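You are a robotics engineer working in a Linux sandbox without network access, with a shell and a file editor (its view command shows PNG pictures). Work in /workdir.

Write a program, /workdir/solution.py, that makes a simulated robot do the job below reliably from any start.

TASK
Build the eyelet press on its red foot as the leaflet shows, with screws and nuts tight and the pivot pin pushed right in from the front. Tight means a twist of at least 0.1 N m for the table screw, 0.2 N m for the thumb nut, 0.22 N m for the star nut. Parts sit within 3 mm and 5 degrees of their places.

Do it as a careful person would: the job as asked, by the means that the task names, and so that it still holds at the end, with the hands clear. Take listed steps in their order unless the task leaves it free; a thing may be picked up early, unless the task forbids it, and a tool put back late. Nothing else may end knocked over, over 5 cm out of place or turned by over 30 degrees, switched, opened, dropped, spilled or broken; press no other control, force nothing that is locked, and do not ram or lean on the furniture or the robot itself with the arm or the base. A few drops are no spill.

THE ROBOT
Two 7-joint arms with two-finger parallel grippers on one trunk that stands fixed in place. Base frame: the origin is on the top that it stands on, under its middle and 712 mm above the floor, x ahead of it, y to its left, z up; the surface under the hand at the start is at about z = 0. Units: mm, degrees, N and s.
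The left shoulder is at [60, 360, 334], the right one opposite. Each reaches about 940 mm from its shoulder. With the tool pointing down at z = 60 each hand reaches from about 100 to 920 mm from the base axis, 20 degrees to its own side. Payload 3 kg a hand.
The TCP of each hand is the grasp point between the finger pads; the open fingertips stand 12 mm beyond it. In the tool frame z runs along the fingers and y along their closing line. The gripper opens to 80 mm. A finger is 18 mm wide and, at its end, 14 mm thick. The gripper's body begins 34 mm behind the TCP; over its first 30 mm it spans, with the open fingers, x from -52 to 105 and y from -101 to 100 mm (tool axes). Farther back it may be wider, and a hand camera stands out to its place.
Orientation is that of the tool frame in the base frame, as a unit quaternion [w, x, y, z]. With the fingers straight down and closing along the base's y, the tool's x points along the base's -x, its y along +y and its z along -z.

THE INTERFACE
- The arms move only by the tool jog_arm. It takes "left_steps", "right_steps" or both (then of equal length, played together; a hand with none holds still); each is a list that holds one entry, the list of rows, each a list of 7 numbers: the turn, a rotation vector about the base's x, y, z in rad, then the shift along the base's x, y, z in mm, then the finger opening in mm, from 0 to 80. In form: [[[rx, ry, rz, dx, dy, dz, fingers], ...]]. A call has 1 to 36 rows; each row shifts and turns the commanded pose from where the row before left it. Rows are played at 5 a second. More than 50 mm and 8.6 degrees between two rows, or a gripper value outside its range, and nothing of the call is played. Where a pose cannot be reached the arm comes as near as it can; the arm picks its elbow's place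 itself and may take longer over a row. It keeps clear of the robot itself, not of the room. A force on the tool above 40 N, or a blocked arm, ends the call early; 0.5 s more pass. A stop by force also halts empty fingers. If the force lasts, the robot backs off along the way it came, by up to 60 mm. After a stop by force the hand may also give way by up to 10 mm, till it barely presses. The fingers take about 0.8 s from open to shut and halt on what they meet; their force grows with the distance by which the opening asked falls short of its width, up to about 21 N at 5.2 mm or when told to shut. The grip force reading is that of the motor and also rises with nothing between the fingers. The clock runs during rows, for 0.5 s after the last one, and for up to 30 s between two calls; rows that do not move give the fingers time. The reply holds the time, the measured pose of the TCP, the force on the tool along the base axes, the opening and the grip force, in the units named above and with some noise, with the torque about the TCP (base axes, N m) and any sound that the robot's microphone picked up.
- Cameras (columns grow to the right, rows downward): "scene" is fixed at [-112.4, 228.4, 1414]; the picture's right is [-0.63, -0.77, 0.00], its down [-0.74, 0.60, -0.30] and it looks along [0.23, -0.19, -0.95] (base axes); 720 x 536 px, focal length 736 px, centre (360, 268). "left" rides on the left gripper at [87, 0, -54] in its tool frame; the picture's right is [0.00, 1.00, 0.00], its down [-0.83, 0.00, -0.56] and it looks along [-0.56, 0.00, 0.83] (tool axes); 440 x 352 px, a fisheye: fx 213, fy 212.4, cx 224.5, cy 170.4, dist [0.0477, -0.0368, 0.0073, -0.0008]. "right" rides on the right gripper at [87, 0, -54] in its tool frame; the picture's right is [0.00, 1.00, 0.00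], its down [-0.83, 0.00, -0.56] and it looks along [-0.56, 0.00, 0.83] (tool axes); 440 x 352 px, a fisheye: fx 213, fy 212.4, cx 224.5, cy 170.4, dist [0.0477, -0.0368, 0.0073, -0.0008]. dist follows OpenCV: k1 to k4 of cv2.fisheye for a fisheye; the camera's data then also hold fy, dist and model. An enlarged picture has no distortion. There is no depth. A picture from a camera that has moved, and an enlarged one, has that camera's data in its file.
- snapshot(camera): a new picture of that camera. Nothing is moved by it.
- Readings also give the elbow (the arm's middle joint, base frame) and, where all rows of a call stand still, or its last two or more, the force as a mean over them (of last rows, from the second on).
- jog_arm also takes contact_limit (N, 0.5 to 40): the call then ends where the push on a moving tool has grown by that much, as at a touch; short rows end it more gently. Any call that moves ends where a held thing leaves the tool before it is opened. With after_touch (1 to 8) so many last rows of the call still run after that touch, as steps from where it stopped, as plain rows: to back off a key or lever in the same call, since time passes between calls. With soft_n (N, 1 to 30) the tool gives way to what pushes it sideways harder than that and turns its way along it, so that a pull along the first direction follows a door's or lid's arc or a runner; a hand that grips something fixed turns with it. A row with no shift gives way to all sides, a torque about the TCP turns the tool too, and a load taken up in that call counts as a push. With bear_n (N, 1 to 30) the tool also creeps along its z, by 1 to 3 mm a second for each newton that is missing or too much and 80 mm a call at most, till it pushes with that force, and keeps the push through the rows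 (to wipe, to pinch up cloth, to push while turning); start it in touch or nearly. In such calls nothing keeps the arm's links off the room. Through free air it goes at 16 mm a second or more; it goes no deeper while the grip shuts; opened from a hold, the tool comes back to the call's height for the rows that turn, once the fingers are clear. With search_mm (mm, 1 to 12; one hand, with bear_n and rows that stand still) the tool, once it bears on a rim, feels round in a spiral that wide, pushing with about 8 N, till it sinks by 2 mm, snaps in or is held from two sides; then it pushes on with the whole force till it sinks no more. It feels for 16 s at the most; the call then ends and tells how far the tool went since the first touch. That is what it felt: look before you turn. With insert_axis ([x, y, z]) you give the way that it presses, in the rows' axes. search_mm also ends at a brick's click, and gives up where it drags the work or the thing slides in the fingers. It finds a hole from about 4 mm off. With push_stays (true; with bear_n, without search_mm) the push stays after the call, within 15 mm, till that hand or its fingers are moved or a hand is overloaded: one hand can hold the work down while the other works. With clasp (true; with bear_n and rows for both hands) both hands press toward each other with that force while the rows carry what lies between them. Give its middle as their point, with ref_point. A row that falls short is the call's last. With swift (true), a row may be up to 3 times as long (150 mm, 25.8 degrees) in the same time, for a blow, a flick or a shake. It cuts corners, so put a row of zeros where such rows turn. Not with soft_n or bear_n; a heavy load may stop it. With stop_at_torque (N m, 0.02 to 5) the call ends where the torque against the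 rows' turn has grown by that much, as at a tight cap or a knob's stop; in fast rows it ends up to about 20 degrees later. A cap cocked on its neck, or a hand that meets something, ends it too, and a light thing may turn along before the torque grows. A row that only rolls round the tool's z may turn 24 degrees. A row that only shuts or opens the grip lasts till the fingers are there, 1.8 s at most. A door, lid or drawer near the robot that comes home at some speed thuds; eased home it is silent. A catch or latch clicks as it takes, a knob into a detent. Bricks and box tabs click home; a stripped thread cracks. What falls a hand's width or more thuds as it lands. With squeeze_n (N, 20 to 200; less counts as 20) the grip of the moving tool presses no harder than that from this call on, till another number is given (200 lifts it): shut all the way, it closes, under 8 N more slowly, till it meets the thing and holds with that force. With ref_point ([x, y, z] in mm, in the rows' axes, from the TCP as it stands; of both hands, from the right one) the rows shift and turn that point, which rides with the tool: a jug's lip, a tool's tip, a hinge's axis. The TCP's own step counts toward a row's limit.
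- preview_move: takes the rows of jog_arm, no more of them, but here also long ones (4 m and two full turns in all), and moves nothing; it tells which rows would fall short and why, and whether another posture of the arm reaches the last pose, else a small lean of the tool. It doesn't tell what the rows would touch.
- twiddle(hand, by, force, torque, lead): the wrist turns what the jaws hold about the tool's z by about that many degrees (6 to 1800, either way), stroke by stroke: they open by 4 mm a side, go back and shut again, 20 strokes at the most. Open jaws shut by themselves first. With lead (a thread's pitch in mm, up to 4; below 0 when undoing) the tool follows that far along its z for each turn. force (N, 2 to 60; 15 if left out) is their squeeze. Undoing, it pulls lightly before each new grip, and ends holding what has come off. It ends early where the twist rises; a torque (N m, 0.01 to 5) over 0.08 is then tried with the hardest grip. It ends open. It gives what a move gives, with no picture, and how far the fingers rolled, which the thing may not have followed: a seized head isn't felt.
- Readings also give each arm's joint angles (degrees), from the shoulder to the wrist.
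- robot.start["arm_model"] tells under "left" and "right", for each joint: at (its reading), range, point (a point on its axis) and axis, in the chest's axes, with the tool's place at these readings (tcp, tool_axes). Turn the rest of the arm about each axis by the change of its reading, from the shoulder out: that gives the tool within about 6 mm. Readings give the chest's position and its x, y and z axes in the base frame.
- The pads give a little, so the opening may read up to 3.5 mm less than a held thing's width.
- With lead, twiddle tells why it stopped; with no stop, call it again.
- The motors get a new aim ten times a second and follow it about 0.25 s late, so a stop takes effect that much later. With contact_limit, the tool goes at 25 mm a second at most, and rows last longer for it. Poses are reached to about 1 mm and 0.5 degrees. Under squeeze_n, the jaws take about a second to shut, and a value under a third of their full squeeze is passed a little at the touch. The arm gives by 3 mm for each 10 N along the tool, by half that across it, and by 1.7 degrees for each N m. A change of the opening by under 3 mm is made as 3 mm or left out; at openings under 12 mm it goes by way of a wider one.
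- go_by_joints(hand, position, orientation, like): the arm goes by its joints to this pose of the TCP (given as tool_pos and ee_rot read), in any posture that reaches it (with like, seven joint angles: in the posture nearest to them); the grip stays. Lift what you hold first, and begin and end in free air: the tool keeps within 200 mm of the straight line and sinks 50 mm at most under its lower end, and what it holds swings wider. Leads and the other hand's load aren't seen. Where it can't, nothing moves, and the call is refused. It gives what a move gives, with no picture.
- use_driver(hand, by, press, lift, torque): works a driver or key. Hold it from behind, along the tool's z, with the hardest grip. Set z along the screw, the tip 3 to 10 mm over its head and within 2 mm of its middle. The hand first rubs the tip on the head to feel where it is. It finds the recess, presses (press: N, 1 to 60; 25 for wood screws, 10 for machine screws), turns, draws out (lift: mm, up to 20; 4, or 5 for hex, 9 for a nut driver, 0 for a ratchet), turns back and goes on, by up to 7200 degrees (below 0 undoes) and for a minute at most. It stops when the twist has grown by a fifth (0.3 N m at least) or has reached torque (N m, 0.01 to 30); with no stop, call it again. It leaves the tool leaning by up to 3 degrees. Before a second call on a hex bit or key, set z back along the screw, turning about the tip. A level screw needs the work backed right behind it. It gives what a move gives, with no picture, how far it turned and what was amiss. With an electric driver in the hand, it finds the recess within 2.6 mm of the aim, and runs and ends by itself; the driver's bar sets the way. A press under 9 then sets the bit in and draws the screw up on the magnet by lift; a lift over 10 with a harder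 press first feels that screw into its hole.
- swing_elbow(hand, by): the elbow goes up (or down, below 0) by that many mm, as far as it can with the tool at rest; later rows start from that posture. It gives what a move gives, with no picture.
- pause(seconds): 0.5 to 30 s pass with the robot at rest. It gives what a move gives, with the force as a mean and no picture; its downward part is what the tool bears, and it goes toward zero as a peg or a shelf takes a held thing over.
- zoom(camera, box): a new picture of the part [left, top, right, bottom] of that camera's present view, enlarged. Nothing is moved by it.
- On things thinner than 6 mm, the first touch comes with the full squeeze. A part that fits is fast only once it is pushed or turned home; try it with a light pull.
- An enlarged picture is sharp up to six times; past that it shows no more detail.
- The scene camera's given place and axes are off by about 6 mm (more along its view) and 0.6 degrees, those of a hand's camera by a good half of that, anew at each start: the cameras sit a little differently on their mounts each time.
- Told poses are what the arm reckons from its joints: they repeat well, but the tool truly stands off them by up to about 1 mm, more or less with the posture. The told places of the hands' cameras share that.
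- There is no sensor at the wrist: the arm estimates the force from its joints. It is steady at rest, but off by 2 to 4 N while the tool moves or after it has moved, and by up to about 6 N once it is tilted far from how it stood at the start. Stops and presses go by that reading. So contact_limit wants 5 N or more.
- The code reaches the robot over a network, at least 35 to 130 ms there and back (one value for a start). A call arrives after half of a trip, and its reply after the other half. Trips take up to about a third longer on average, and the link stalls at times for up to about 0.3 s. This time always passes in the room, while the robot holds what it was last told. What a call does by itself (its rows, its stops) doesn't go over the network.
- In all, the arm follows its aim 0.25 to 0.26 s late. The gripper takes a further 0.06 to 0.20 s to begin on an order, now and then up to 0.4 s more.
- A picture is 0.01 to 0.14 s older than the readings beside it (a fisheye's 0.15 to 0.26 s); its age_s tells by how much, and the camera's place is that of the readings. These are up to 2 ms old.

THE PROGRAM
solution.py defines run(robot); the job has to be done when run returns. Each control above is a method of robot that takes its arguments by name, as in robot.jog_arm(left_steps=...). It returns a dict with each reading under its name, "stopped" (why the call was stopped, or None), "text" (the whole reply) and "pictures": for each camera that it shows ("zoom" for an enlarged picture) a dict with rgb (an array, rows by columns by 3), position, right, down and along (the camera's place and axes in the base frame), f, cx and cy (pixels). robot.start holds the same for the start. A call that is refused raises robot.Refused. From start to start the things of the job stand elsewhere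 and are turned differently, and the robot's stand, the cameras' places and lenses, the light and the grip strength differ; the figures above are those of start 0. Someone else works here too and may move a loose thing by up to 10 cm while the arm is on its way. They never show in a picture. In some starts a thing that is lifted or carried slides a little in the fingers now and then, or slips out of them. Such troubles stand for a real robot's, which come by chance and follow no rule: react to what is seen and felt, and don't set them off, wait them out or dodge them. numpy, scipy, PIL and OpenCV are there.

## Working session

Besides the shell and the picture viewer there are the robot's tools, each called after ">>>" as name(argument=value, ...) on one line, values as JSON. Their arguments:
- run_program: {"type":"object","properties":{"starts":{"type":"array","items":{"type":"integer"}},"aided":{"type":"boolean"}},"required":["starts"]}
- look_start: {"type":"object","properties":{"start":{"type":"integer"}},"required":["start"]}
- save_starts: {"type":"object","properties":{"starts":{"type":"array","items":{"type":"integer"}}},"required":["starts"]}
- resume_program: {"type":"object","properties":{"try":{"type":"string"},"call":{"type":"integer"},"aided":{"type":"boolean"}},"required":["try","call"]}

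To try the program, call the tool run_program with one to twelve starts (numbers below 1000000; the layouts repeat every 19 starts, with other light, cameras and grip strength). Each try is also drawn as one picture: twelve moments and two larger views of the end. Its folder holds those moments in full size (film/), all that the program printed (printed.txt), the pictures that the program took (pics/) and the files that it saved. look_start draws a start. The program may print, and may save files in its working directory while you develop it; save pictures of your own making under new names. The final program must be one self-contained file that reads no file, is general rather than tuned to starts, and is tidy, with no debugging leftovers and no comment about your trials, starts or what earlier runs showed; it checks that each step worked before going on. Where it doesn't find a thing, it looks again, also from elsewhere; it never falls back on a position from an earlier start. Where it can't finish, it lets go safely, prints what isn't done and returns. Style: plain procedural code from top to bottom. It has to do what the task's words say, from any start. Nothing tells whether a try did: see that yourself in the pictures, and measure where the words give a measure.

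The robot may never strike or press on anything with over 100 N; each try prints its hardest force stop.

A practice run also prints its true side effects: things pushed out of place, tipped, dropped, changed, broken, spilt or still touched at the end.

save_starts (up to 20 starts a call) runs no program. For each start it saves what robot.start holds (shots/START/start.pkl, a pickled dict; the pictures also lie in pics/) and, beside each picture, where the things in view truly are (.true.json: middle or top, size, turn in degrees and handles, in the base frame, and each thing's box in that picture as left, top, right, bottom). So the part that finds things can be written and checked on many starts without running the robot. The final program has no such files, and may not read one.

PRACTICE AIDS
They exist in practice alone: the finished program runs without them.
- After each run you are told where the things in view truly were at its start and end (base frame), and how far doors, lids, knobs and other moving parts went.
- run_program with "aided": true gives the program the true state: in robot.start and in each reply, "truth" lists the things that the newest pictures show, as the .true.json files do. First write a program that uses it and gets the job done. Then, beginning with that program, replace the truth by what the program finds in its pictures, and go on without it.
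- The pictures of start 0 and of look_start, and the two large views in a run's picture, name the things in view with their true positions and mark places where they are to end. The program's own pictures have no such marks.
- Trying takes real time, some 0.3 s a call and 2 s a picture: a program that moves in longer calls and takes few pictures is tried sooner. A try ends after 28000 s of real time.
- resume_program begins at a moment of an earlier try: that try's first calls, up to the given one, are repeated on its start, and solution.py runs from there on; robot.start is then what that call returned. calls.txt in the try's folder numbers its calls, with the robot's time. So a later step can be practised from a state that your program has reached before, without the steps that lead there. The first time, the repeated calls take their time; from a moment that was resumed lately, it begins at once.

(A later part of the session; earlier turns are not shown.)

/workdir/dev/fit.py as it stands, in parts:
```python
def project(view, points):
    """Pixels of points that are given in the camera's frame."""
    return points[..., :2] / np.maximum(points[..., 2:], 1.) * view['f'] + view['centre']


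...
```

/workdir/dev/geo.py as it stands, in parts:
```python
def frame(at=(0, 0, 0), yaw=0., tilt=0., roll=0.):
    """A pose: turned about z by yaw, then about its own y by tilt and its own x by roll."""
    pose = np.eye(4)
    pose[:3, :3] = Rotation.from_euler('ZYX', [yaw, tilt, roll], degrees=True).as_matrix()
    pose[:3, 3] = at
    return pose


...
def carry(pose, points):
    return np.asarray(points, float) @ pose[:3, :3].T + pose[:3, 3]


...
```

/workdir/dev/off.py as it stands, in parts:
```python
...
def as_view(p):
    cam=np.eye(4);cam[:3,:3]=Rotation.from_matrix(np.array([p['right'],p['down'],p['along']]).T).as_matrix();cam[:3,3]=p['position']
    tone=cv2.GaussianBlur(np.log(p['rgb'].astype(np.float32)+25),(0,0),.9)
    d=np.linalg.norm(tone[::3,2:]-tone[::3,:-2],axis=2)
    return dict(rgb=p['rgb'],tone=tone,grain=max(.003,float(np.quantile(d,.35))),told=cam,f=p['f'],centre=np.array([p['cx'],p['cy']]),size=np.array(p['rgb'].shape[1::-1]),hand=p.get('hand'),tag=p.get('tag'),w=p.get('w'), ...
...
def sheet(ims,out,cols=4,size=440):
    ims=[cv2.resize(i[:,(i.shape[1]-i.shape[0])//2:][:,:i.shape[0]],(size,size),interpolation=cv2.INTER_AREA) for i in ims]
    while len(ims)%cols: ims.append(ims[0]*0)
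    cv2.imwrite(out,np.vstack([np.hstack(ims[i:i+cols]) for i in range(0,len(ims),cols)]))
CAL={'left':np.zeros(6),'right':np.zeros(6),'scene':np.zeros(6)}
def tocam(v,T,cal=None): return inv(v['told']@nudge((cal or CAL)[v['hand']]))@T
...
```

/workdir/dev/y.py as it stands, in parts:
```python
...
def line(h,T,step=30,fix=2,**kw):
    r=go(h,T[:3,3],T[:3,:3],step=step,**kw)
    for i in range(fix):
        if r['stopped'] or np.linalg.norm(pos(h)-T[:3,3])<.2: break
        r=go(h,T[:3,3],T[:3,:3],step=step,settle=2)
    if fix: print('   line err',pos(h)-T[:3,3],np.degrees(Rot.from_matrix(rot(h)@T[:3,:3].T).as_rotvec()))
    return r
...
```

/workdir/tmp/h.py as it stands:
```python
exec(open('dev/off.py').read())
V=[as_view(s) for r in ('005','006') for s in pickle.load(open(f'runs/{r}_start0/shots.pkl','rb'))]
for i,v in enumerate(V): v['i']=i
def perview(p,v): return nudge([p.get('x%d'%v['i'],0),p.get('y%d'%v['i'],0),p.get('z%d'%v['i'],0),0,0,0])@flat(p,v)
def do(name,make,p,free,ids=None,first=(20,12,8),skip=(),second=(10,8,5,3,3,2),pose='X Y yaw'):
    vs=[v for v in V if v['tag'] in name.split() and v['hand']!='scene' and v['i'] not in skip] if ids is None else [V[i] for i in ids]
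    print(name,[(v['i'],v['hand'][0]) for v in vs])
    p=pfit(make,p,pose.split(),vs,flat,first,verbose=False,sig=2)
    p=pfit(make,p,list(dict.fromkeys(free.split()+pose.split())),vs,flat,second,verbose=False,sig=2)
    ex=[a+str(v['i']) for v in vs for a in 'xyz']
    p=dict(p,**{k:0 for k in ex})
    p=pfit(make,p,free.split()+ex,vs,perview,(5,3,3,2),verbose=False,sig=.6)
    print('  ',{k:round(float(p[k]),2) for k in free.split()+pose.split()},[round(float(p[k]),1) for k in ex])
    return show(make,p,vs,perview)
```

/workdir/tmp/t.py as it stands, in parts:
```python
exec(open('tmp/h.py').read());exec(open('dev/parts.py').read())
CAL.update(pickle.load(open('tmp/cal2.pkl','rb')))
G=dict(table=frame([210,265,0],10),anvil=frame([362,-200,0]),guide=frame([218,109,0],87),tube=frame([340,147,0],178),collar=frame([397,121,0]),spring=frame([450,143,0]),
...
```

```bash
cd /workdir; cat > dev/data.py <<'E'
import pickle,glob
def load(L):
    s=L+19
    d=pickle.load(open(glob.glob(f'/workdir/runs/01[56]_start{s}/shots.pkl')[0],'rb'))
    tr={}
    for t in d['truth']:
        for o in (t or []):
            tr[(o['name'],tuple(o.get('middle',o.get('top',[0]))))]=o
    d['things']=list(tr.values())
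    return d
E
python - <<'E'
import sys; sys.path.insert(0,'dev')
import pickle,glob
d=pickle.load(open('runs/016_start36/shots.pkl','rb'))
print(d['truth'][0][:2])
from data import load
import cv2,numpy as np
for o in load(17)['things']: print(o)
ims=[load(L)['full']['rgb'][:,:,::-1] for L in range(19)]
ims.append(ims[0]*0)
cv2.imwrite('tmp/a.png',np.vstack([np.hstack([cv2.resize(i,(480,357),interpolation=cv2.INTER_AREA) for i in ims[k:k+4]]) for k in range(0,20,4)]))
E
```

```text
[{'name': 'press table', 'centre': [241.0, -116.0, 4.0], 'size': [80.0, 54.0, 8.0], 'yaw': -55.0, 'tilt': 0, 'foot_top_z': [0.0, 8.0]}, {'name': 'eyelet anvil', 'centre': [498.0, -593.0, 17.0], 'size': [20.0, 20.0, 34.0], 'yaw': -86.0, 'tilt': 0, 'foot_top_z': [0.0, 34.0]}]
{'name': 'press table', 'centre': [241.0, -116.0, 4.0], 'size': [80.0, 54.0, 8.0], 'yaw': -55.0, 'tilt': 0, 'foot_top_z': [0.0, 8.0]}
{'name': 'eyelet anvil', 'centre': [498.0, -593.0, 17.0], 'size': [20.0, 20.0, 34.0], 'yaw': -86.0, 'tilt': 0, 'foot_top_z': [0.0, 34.0]}
{'name': 'edge guide', 'centre': [504.0, -76.0, 9.0], 'size': [36.0, 48.0, 18.0], 'yaw': -111.0, 'tilt': 0, 'foot_top_z': [0.0, 18.0]}
{'name': 'spacer tube', 'centre': [268.0, 25.0, 30.0], 'size': [32.0, 32.0, 60.0], 'yaw': 171.0, 'tilt': 0, 'foot_top_z': [0.0, 60.0]}
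{'name': 'press arm', 'centre': [399.0, -79.0, 39.0], 'size': [156.0, 34.0, 78.0], 'yaw': -90.0, 'tilt': 0, 'foot_top_z': [0.0, 78.0]}
{'name': 'clamp collar', 'centre': [81.0, -5.0, 4.0], 'size': [32.0, 32.0, 8.0], 'yaw': -20.0, 'tilt': 0, 'foot_top_z': [0.0, 8.0]}
{'name': 'return spring', 'centre': [147.0, -3.0, 13.0], 'size': [23.0, 23.0, 26.0], 'yaw': -71.0, 'tilt': 0, 'foot_top_z': [0.0, 26.0]}
{'name': 'press ram', 'centre': [413.0, -630.0, 52.0], 'size': [22.0, 22.0, 88.0], 'yaw': -88.0, 'tilt': 0, 'foot_top_z': [8.0, 96.0]}
{'name': 'pivot pin', 'centre': [317.0, -631.0, 20.0], 'size': [19.0, 19.0, 48.0], 'yaw': -88.0, 'tilt': 90, 'foot_top_z': [9.0, 31.0]}
{'name': 'table screw', 'centre': [410.0, -528.0, 19.0], 'size': [11.0, 11.0, 22.0], 'yaw': -88.0, 'tilt': 0, 'foot_top_z': [8.0, 30.0]}
{'name': 'thumb nut', 'centre': [316.0, -424.0, 8.0], 'size': [26.0, 26.0, 16.0], 'yaw': -76.0, 'tilt': 0, 'foot_top_z': [0.0, 16.0]}
{'name': 'star nut', 'centre': [160.0, -457.0, 8.0], 'size': [37.0, 37.0, 16.0], 'yaw': -54.0, 'tilt': 0, 'foot_top_z': [0.0, 16.0]}
```

View /workdir/tmp/a.png

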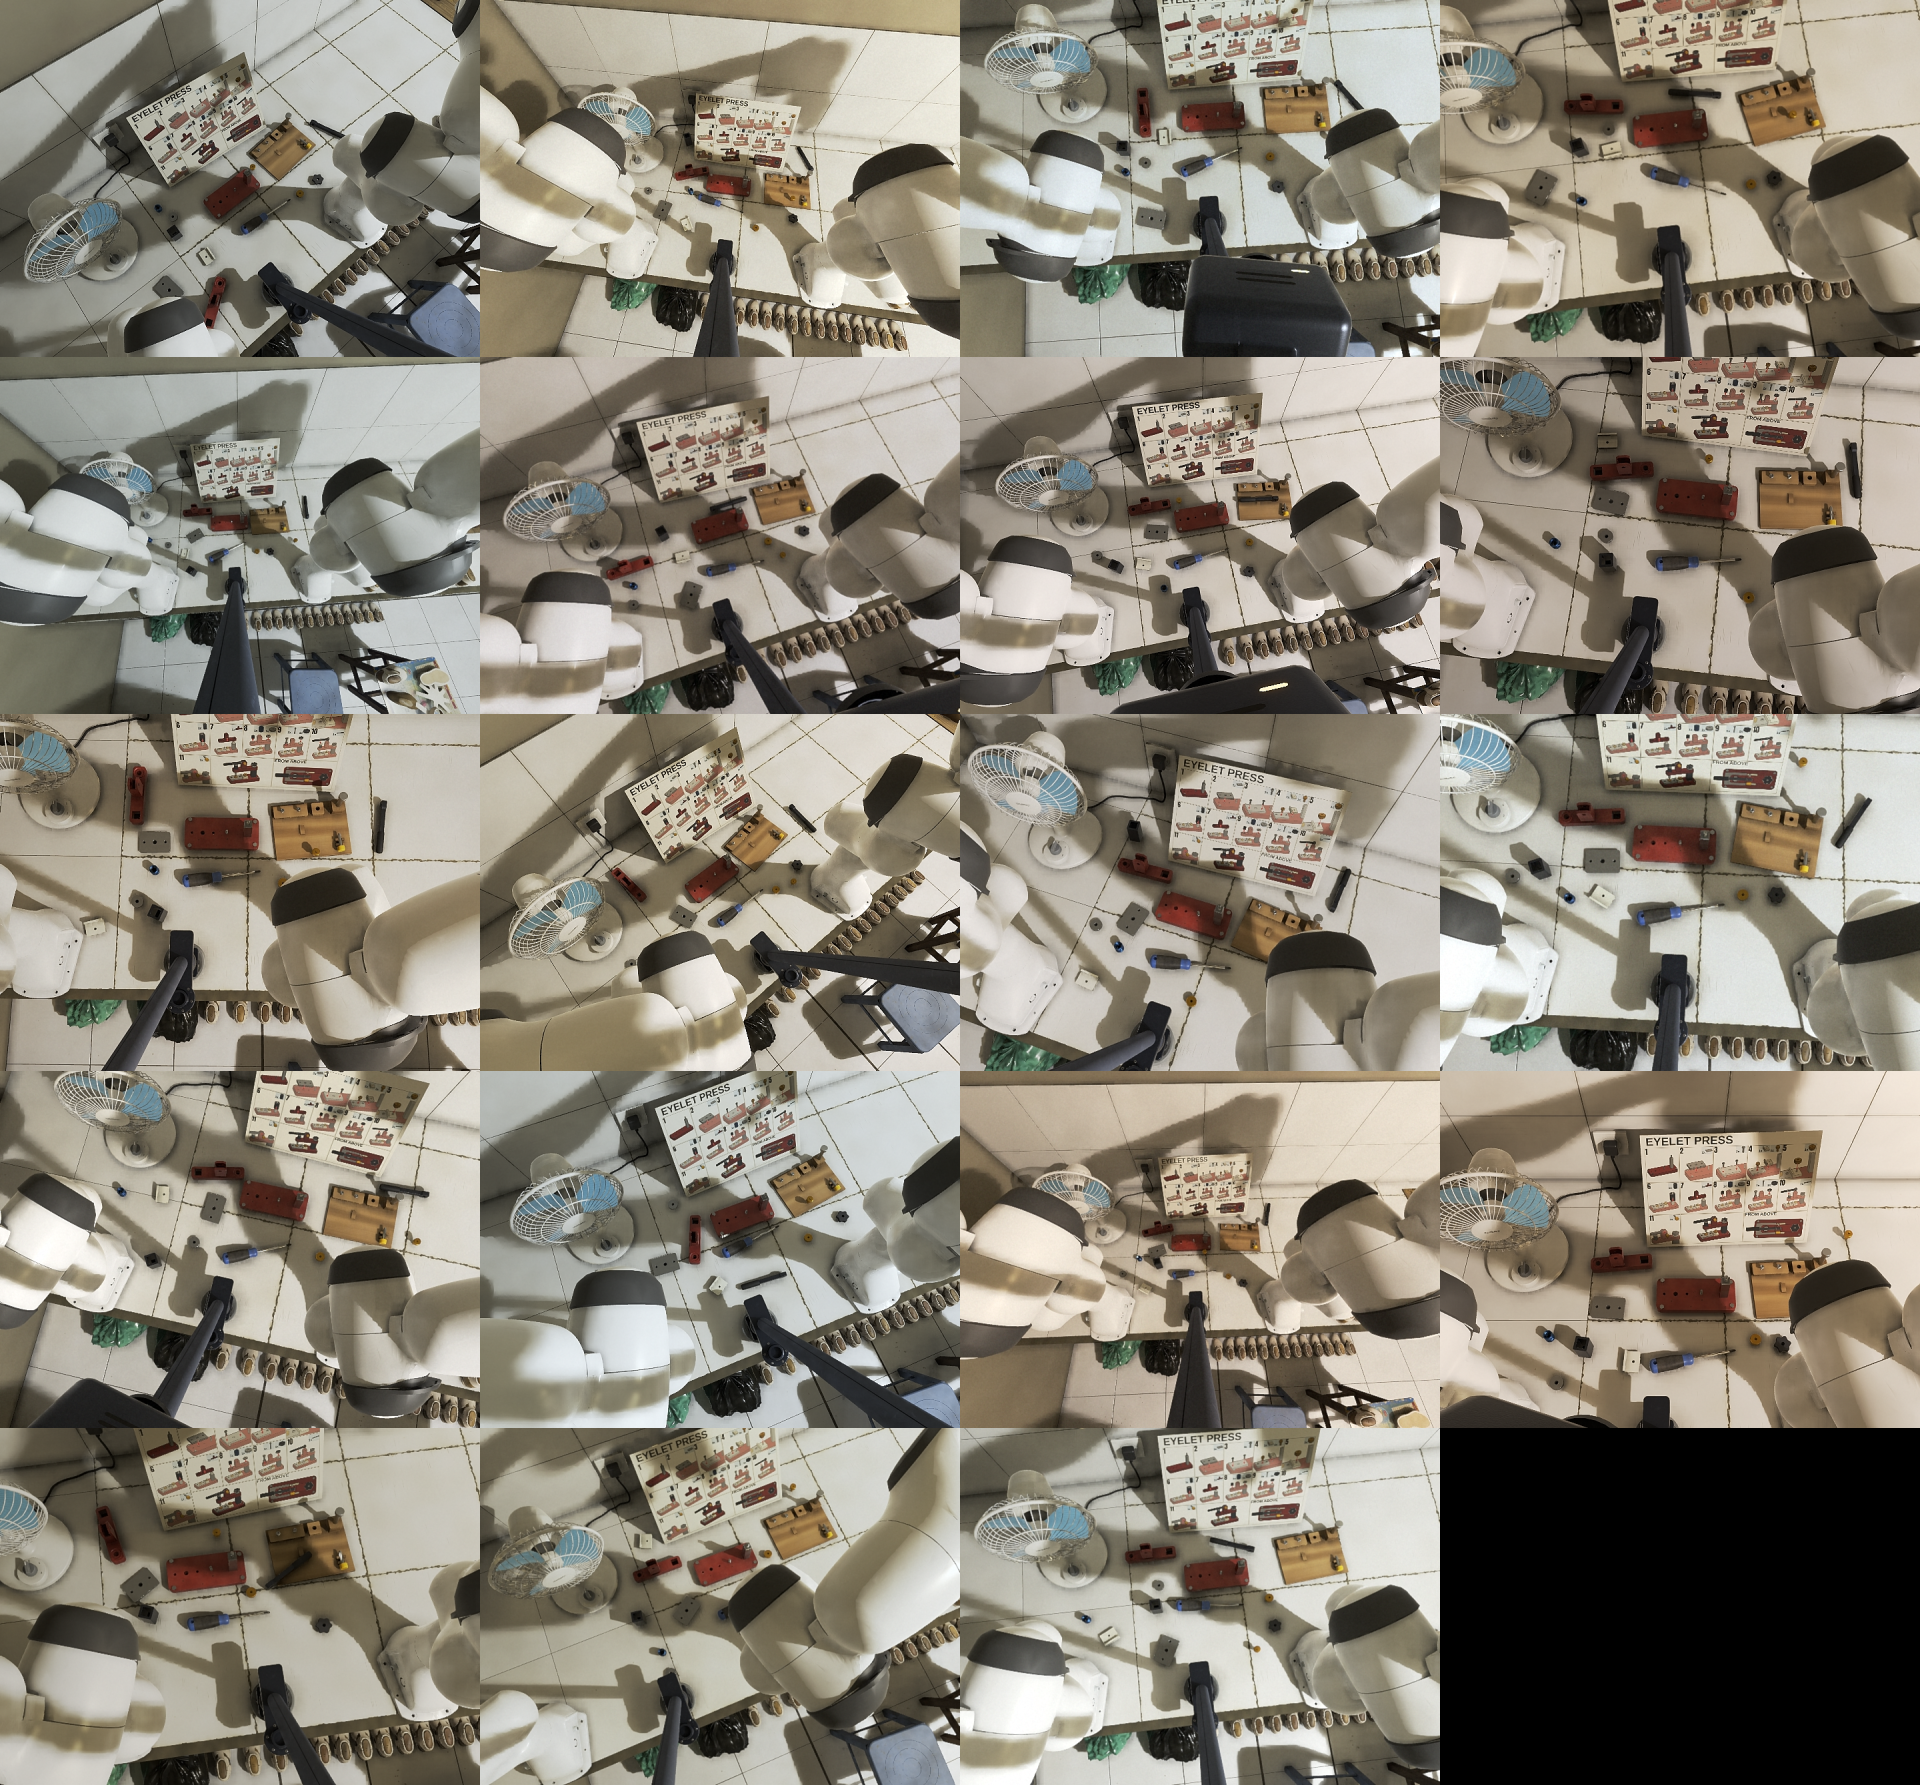

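View /workdir/runs/016_start36/film.png

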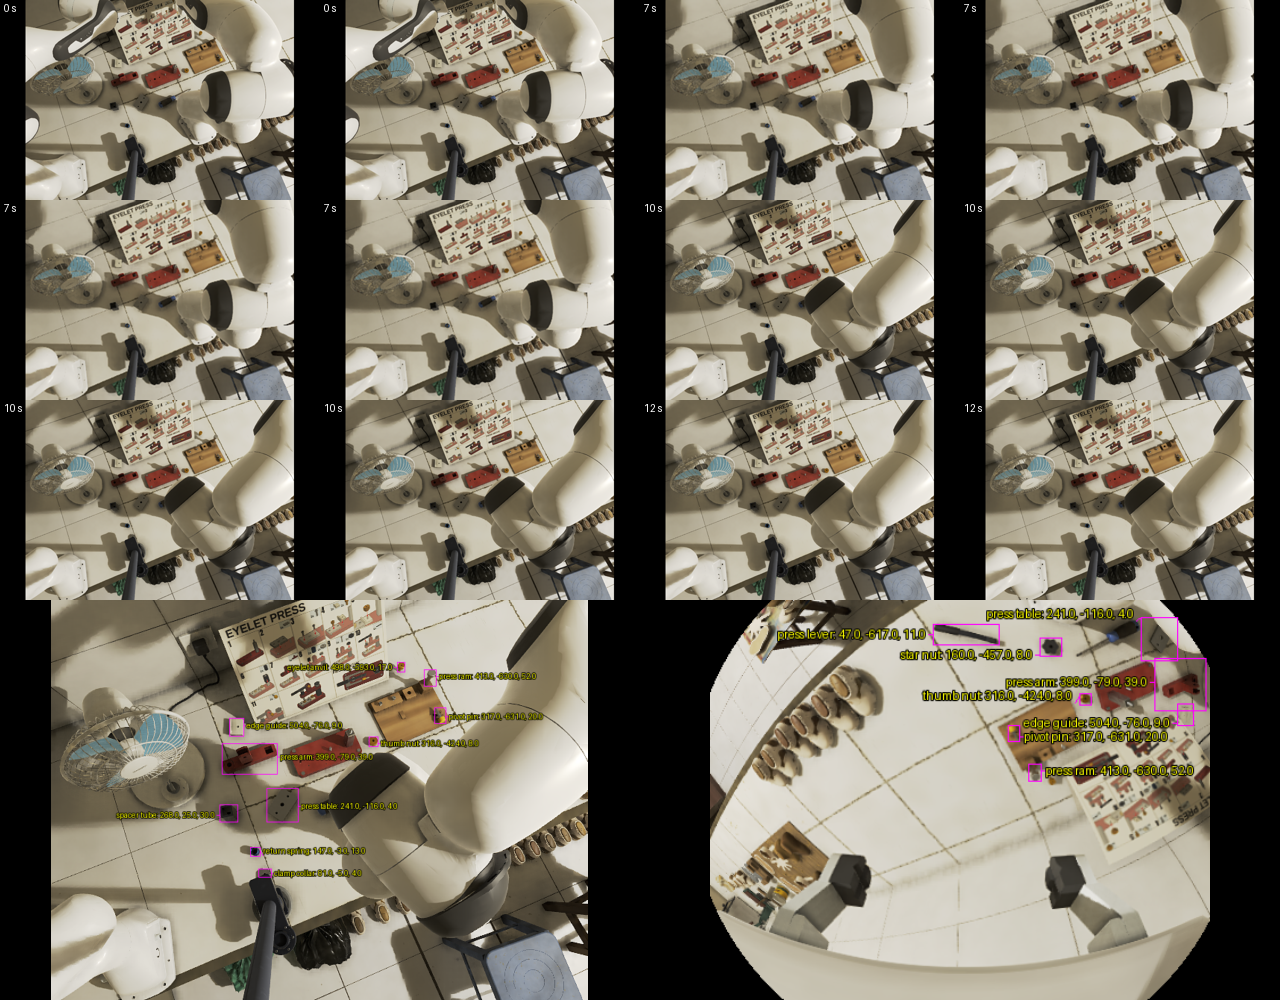

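```bash
cd /workdir; sed -i "s/tuple(o.get('middle',o.get('top',\[0\])))/tuple(o['centre'])/" dev/data.py
python - <<'E'
import sys; sys.path.insert(0,'dev')
from data import load
import cv2,numpy as np
def rect(p,z,x0,x1,y0,y1,s):
    xs=np.arange(x1,x0,-s);ys=np.arange(y1,y0,-s)
    X,Y=np.meshgrid(xs,ys,indexing='ij');P=np.stack([X,Y,0*X+z],-1)-p['position']
    q=P@np.array([p['right'],p['down'],p['along']]).T
    u=(q[...,:2]/q[...,2:]*p['f']+[p['cx'],p['cy']]-.5).astype(np.float32)
    im=cv2.remap(p['rgb'][:,:,::-1].copy(),u,None,cv2.INTER_CUBIC)
    for y in range(y0,y1+1,100):
        c=int((y1-y)/s);cv2.line(im,(c,0),(c,8),(0,0,255));cv2.putText(im,str(y),(c+1,18),0,.35,(0,0,255))
    for x in range(x0,x1+1,100):
        c=int((x1-x)/s);cv2.line(im,(0,c),(8,c),(0,0,255));cv2.putText(im,str(x),(10,c+3),0,.35,(0,0,255))
    return im
ims=[rect(load(L)['full'],0,-200,900,-1200,1200,2.5) for L in (1,4,14,0)]
cv2.imwrite('tmp/a.png',np.vstack([np.hstack(ims[:2]),np.hstack(ims[2:])]))
for L in range(19):
    d=load(L); print(L,np.round(d['full']['position']),round(d['full']['f']),[(o['name'],o['centre'],o['size'],o['yaw']) for o in d['things'] if o['name'] in('desk fan','leaflet')])
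print({o['name'] for L in range(19) for o in load(L)['things']})
E
cat runs/016_start36/calls.txt | head -5 | cut -c1-300
```

```text
0 [  33.  122. 1108.] 504 []
1 [-95.   8. 888.] 328 []
2 [ -78.   27. 1208.] 604 []
3 [  14.  -12. 1075.] 630 []
4 [-100.   -4.  883.] 278 []
5 [ -48.   49. 1060.] 472 []
6 [ -64.   -2. 1050.] 460 []
7 [ -32.  -80. 1110.] 711 []
8 [  17. -130. 1089.] 635 []
9 [  -4.  200. 1061.] 469 []
10 [ -75. -135. 1050.] 631 []
11 [  30.  -16. 1098.] 713 []
12 [ -23.  -62. 1178.] 623 []
13 [ -18.  126. 1022.] 510 []
14 [-97.  -2. 885.] 294 []
15 [-109.  -61. 1087.] 703 []
16 [  -9.   65. 1060.] 665 []
17 [-1.000e+00 -1.110e+02  1.065e+03] 523 []
18 [  18.   10. 1087.] 540 []
{'clamp collar', 'table screw', 'press ram', 'press table', 'spacer tube', 'desk fan vanes', 'eyelet anvil', 'star nut', 'pivot pin', 'press arm', 'press lever', 'thumb nut', 'return spring', 'edge guide'}
1 2.0 s jog_arm
2 3.8 s jog_arm
3 6.6 s go_by_joints
4 8.8 s go_by_joints
5 10.4 s pause
```

View /workdir/tmp/a.png

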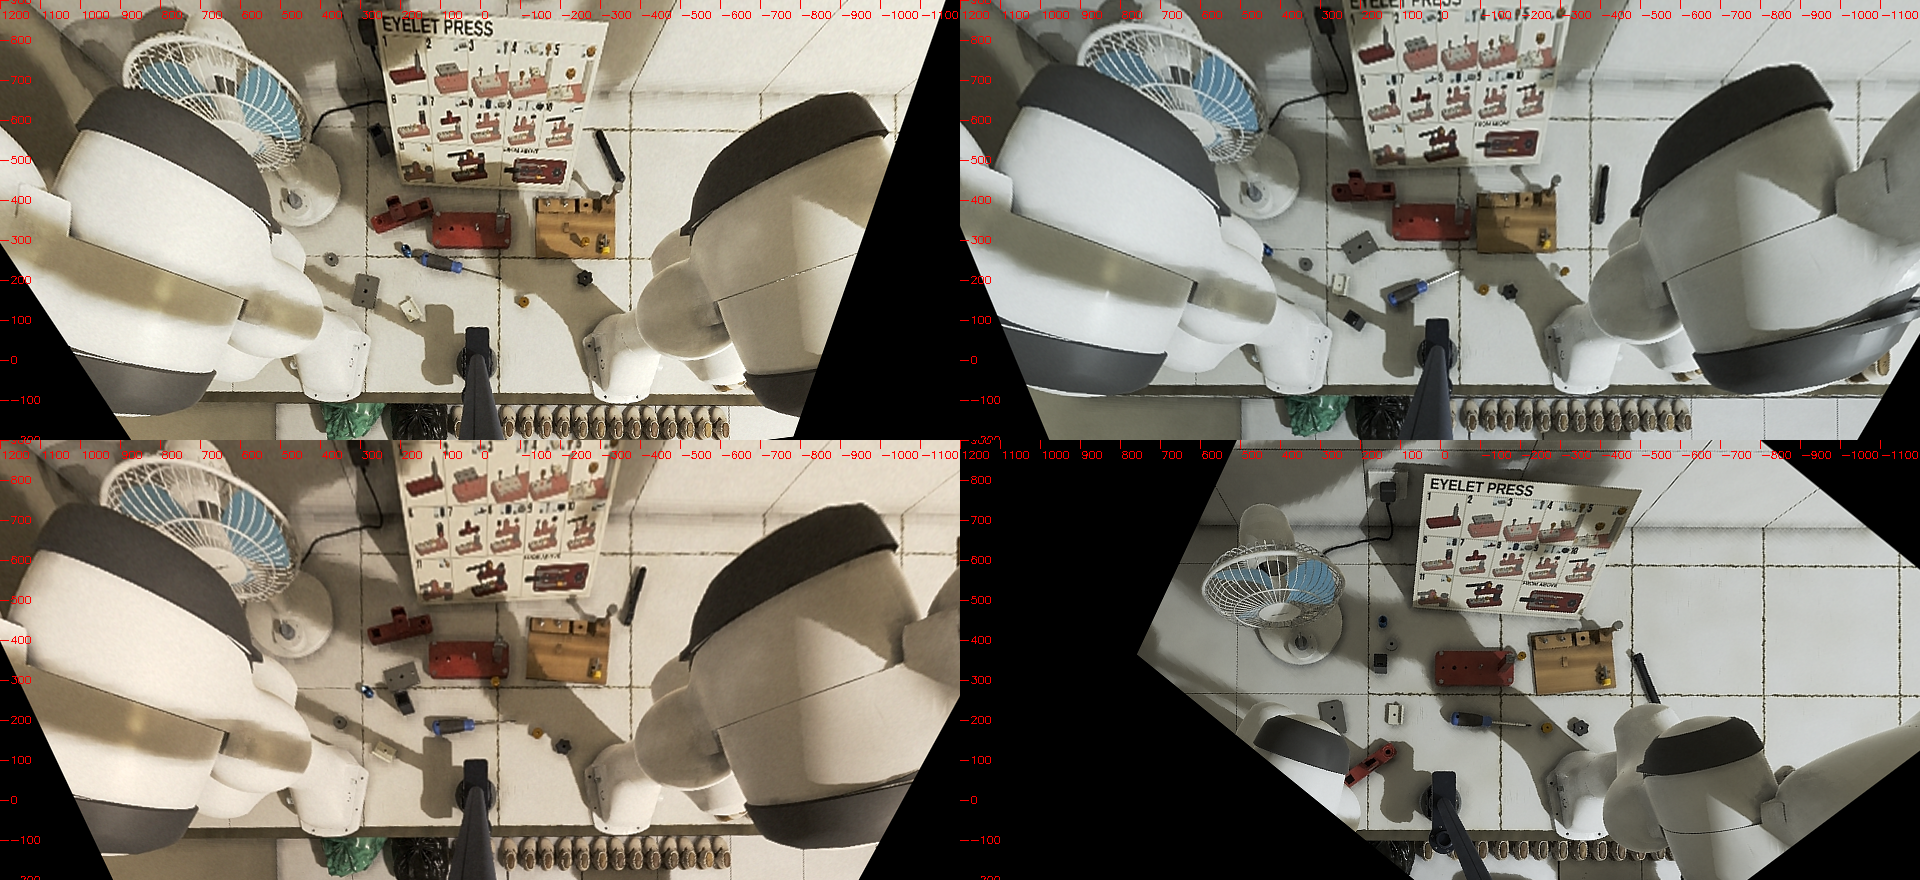

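```bash
cd /workdir; python - <<'E'
import sys; sys.path.insert(0,'dev')
from data import load
import cv2,numpy as np,pickle
def rect(p,x,z0,z1,y0,y1,s):
    zs=np.arange(z1,z0,-s);ys=np.arange(y1,y0,-s)
    Z,Y=np.meshgrid(zs,ys,indexing='ij');P=np.stack([0*Y+x,Y,Z],-1)-p['position']
    q=P@np.array([p['right'],p['down'],p['along']]).T
    u=(q[...,:2]/q[...,2:]*p['f']+[p['cx'],p['cy']]-.5).astype(np.float32)
    im=cv2.remap(p['rgb'][:,:,::-1].copy(),u,None,cv2.INTER_CUBIC)
    for y in range(y0,y1+1,100):
        c=int((y1-y)/s);cv2.line(im,(c,0),(c,8),(0,0,255));cv2.putText(im,str(y),(c+1,18),0,.35,(0,0,255))
    for x in range(z0,z1+1,100):
        c=int((z1-x)/s);cv2.line(im,(0,c),(8,c),(0,0,255));cv2.putText(im,str(x),(10,c+3),0,.35,(0,0,255))
    return im
ims=[rect(load(L)['full'],700,-100,900,-900,1300,2.5) for L in (1,4,14,9)]
cv2.imwrite('tmp/a.png',np.vstack([np.hstack(ims[:2]),np.hstack(ims[2:])]))
import json,glob
for L in range(19):
    o={}
    for f in glob.glob(f'shots/{L}/pics/*.true.json'):
        j=json.load(open(f)); 
        for t in (j if isinstance(j,list) else j['things']): o[t['name']]=t
    s=pickle.load(open(f'shots/{L}/start.pkl','rb'))
    print(L,[(o[n].get('centre'),o[n].get('yaw')) for n in ('desk fan vanes','leaflet') if n in o],s['left_tool_pos'],s['right_tool_pos'])
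E
```

```text
0 [([414.0, 344.0, 265.0], None)] [607.3, 185.1, 308.5] [569.2, -372.2, 341.4]
1 [([414.0, 444.0, 265.0], None)] [536.3, 404.4, 367.0] [568.2, -111.5, 360.5]
2 [([535.0, -108.0, 133.0], -89.0)] [635.3, 291.2, 337.7] [598.2, -168.7, 305.0]
3 [([414.0, 394.0, 265.0], None)] [609.6, 309.2, 341.5] [578.5, -208.5, 312.5]
4 [([414.0, 443.0, 265.0], None), ([573.0, -43.0, 133.0], -88.0)] [422.5, 324.8, 400.5] [601.9, -2.8, 316.3]
5 [([414.0, 344.0, 265.0], None)] [591.6, 119.5, 359.5] [536.3, -328.8, 368.2]
6 [([579.0, -125.0, 133.0], -93.0)] [554.8, 75.2, 305.3] [456.8, -337.6, 364.5]
7 [([414.0, 344.0, 265.0], None)] [632.6, 194.9, 335.2] [546.8, -309.4, 329.6]
8 [([561.0, -178.0, 133.0], -92.0)] [526.0, 45.8, 395.6] [530.6, -431.4, 298.3]
9 [([414.0, 394.0, 265.0], None)] [592.5, 297.6, 347.4] [494.8, -229.3, 317.7]
10 [([414.0, 443.0, 265.0], None)] [560.4, 348.3, 363.4] [517.2, -107.8, 365.6]
11 [([414.0, 443.0, 265.0], None), ([564.0, -21.0, 133.0], -89.0)] [493.3, 365.1, 345.1] [556.2, -64.6, 305.0]
12 [([414.0, 344.0, 265.0], None), ([582.0, -174.0, 133.0], -93.0)] [530.9, 139.1, 293.3] [616.6, -255.2, 299.3]
13 [([414.0, 343.0, 265.0], None)] [562.0, 219.8, 312.8] [540.5, -216.4, 292.0]
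14 [([414.0, 443.0, 265.0], None)] [611.2, 304.4, 310.1] [544.6, -205.0, 331.1]
15 [([414.0, 344.0, 265.0], None)] [504.8, 190.1, 361.6] [554.5, -360.0, 398.2]
16 [([414.0, 544.0, 265.0], None), ([573.0, 9.0, 133.0], -85.0)] [396.2, 424.4, 401.1] [550.9, -34.1, 392.4]
17 [([414.0, 143.0, 265.0], None)] [550.1, -102.3, 357.7] [461.0, -478.0, 373.3]
18 [([414.0, 343.0, 265.0], None)] [583.1, 142.8, 320.2] [435.1, -292.9, 392.2]
```

View /workdir/tmp/a.png

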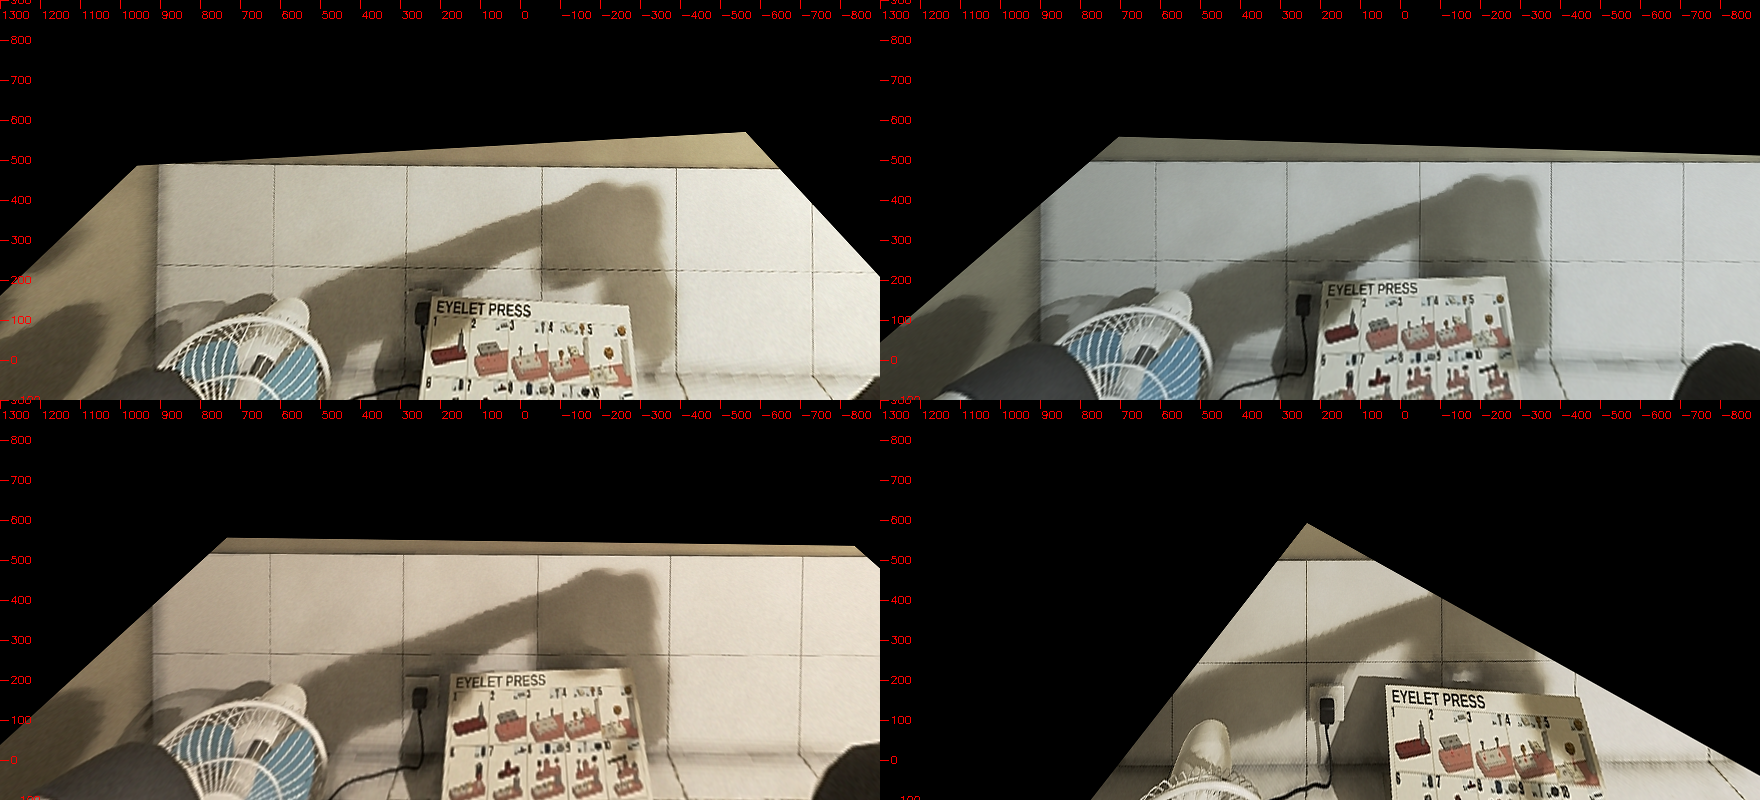

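```bash
cd /workdir
python - <<'E'
exec(open('tmp/h.py').read())
print([(v['i'],v['hand'][0],v['tag']) for v in V if 'dri' in str(v['tag']) or 'fan' in str(v['tag']) or 'leaf' in str(v['tag'])])
print(sorted({str(v['tag']) for v in V}))
ids=[v for v in V if 'dri' in str(v['tag']) or 'tip' in str(v['tag']) or 'hand' in str(v['tag'])]
sheet([(255*(v['rgb']/255.)**.7).astype(np.uint8)[:,:,::-1] for v in ids],'tmp/a.png',4)
E
```

```text
[(17, 's', 'driver'), (18, 's', 'leaflet'), (19, 'r', 'leaflet'), (36, 'r', 'driver'), (99, 'r', 'fan')]
['anvil', 'arm', 'bush', 'collar', 'driver', 'fan', 'foot', 'fork', 'guide', 'lbase', 'leaflet', 'lever', 'leverhead', 'mast', 'pin', 'post', 'ram', 'screw', 'screw2', 'spring', 'star', 'table', 'thumb', 'tray', 'tube']
```

View /workdir/tmp/a.png

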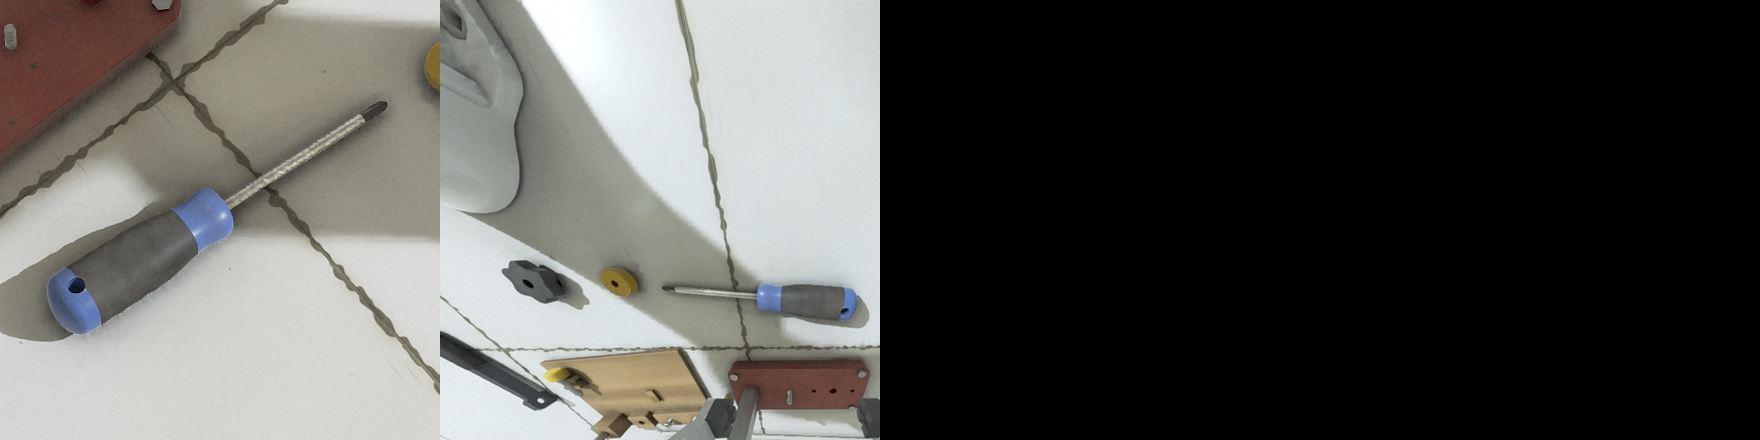

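```bash
cd /workdir; python - <<'E'
exec(open('tmp/h.py').read())
CAL.update(pickle.load(open('tmp/cal2.pkl','rb')));print(CAL)
def rect(v,T,x0,x1,y0,y1,k):
    X,Y=np.meshgrid(np.arange(x0,x1,1/k)+.5/k,np.arange(y1,y0,-1/k)-.5/k)
    u=project(v,carry(tocam(v,T),np.stack([X,Y,0*X],-1)))
    im=cv2.remap((255*(v['rgb']/255.)**.7).astype(np.uint8)[:,:,::-1].copy(),(u-.5).astype(np.float32),None,cv2.INTER_CUBIC)
    for x in range(x0,x1,10):
        c=int((x-x0)*k);cv2.line(im,(c,0),(c,im.shape[0]),(0,0,255) if x%50==0 else (120,120,255),1) if 1 else 0;cv2.putText(im,str(x),(c+1,12),0,.35,(0,0,0))
    for y in range(y0,y1,5):
        c=int((y1-y)*k);cv2.line(im,(0,c),(im.shape[1],c),(255,120,0),1) if y%10==0 else 0;cv2.putText(im,str(y),(2,c),0,.35,(0,0,0))
    return im
T=frame([202,-129,16],-94)
cv2.imwrite('tmp/a.png',np.vstack([rect(V[i],T,-120,120,-30,30,7) for i in (17,36)]))
sheet([(255*(V[i]['rgb']/255.)**.7).astype(np.uint8)[:,:,::-1] for i in (18,19,99)],'tmp/b.png',3,536)
E
```

```text
{'left': array([ 1.71, -1.55, -0.38, -0.08, -0.06,  0.08]), 'right': array([-0.75,  2.25, -5.73,  0.19, -0.32,  0.19]), 'scene': array([ 1.19,  1.19, -2.79, -0.3 , -0.11, -0.23])}
```

View /workdir/tmp/a.png

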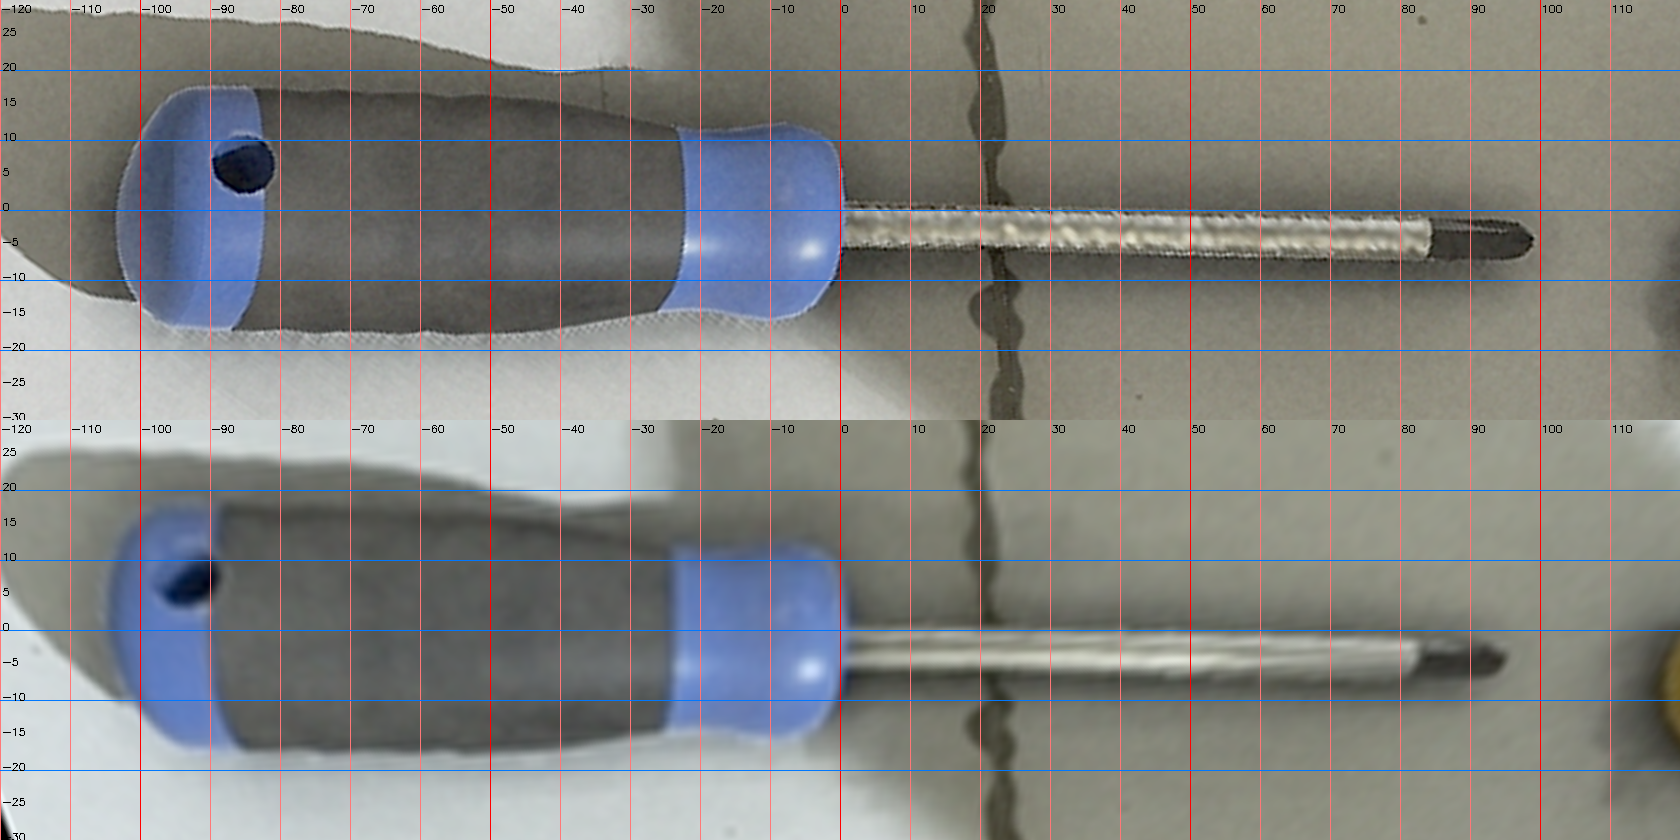

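View /workdir/tmp/b.png

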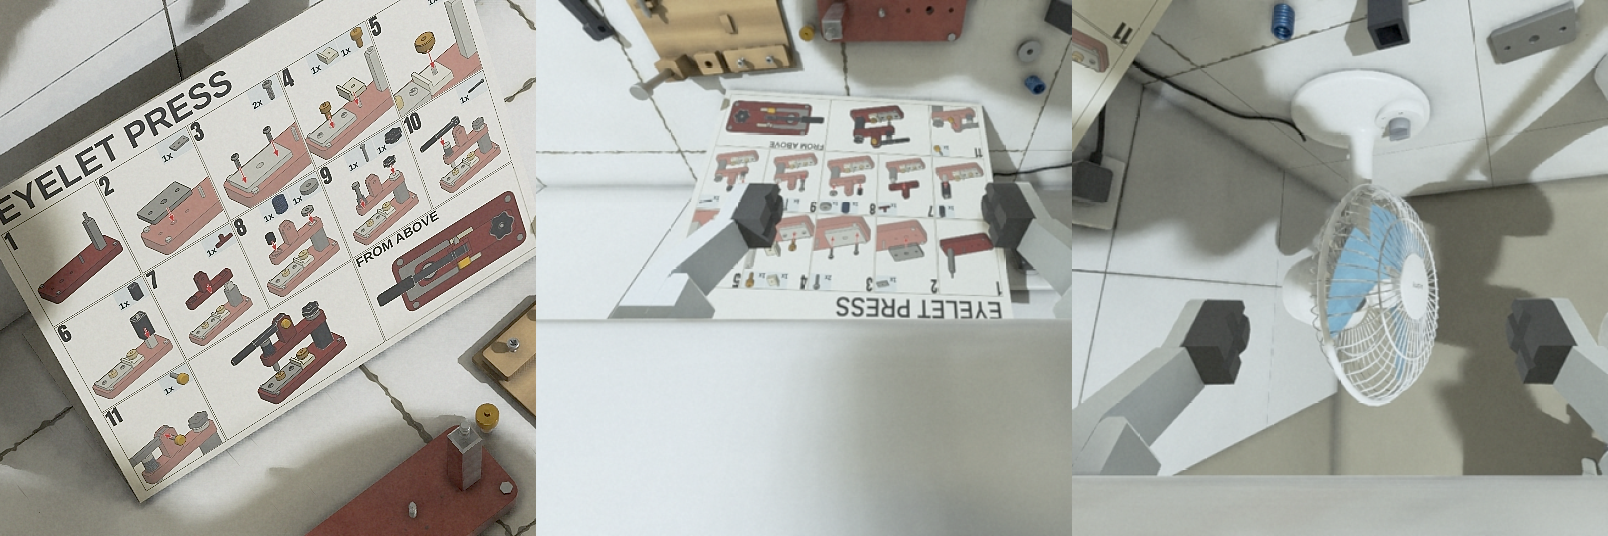

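```bash
cd /workdir; cat > tmp/r.py <<'E'
import sys; sys.path.insert(0,'dev')
from data import load
def rect(v,T,x0,x1,y0,y1,k,g=20):
    X,Y=np.meshgrid(np.arange(x0,x1,1/k)+.5/k,np.arange(y1,y0,-1/k)-.5/k)
    u=project(v,carry(tocam(v,T),np.stack([X,Y,0*X],-1)))
    im=cv2.remap((255*(v['rgb']/255.)**.7).astype(np.uint8)[:,:,::-1].copy(),(u-.5).astype(np.float32),None,cv2.INTER_CUBIC)
    for x in range(x0,x1,g):
        c=int((x-x0)*k);cv2.putText(im,str(x),(c+1,12),0,.3,(0,0,255))
        for y in range(y0,y1,g): cv2.circle(im,(c,int((y1-y)*k)),1,(0,0,255),-1)
    for y in range(y0,y1,g):
        c=int((y1-y)*k);cv2.putText(im,str(y),(2,c),0,.3,(0,0,255))
    return im
E
python - <<'E'
exec(open('dev/off.py').read());exec(open('tmp/r.py').read())
d=load(4); v=as_view(dict(d['full'],hand='scene'))
ims=[]
for L,c,yaw in ((17,(573,-338),-89),(6,(579,-125),-93)):
    d=load(L); v=as_view(dict(d['full'],hand='scene'))
    T=frame([*c,0],yaw)@frame([0,-96.5,0],roll=63.2)
    ims.append(rect(v,T,-240,240,-40,340,2))
top=np.hstack(ims)
d=load(18); v=as_view(dict(d['full'],hand='scene'))
F=frame([414,343,265],-80)
a=rect(v,F@frame(roll=90),-160,160,-180,200,2); b=rect(v,frame([455,351,20],-80),-160,160,-180,200,2)
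d=load(5); v=as_view(dict(d['full'],hand='scene'))
c=rect(v,F@frame(),-160,160,-140,240,2)
cv2.imwrite('tmp/a.png',np.vstack([top,np.hstack([a,b,c])]))
E
```

```text
(no output)
```

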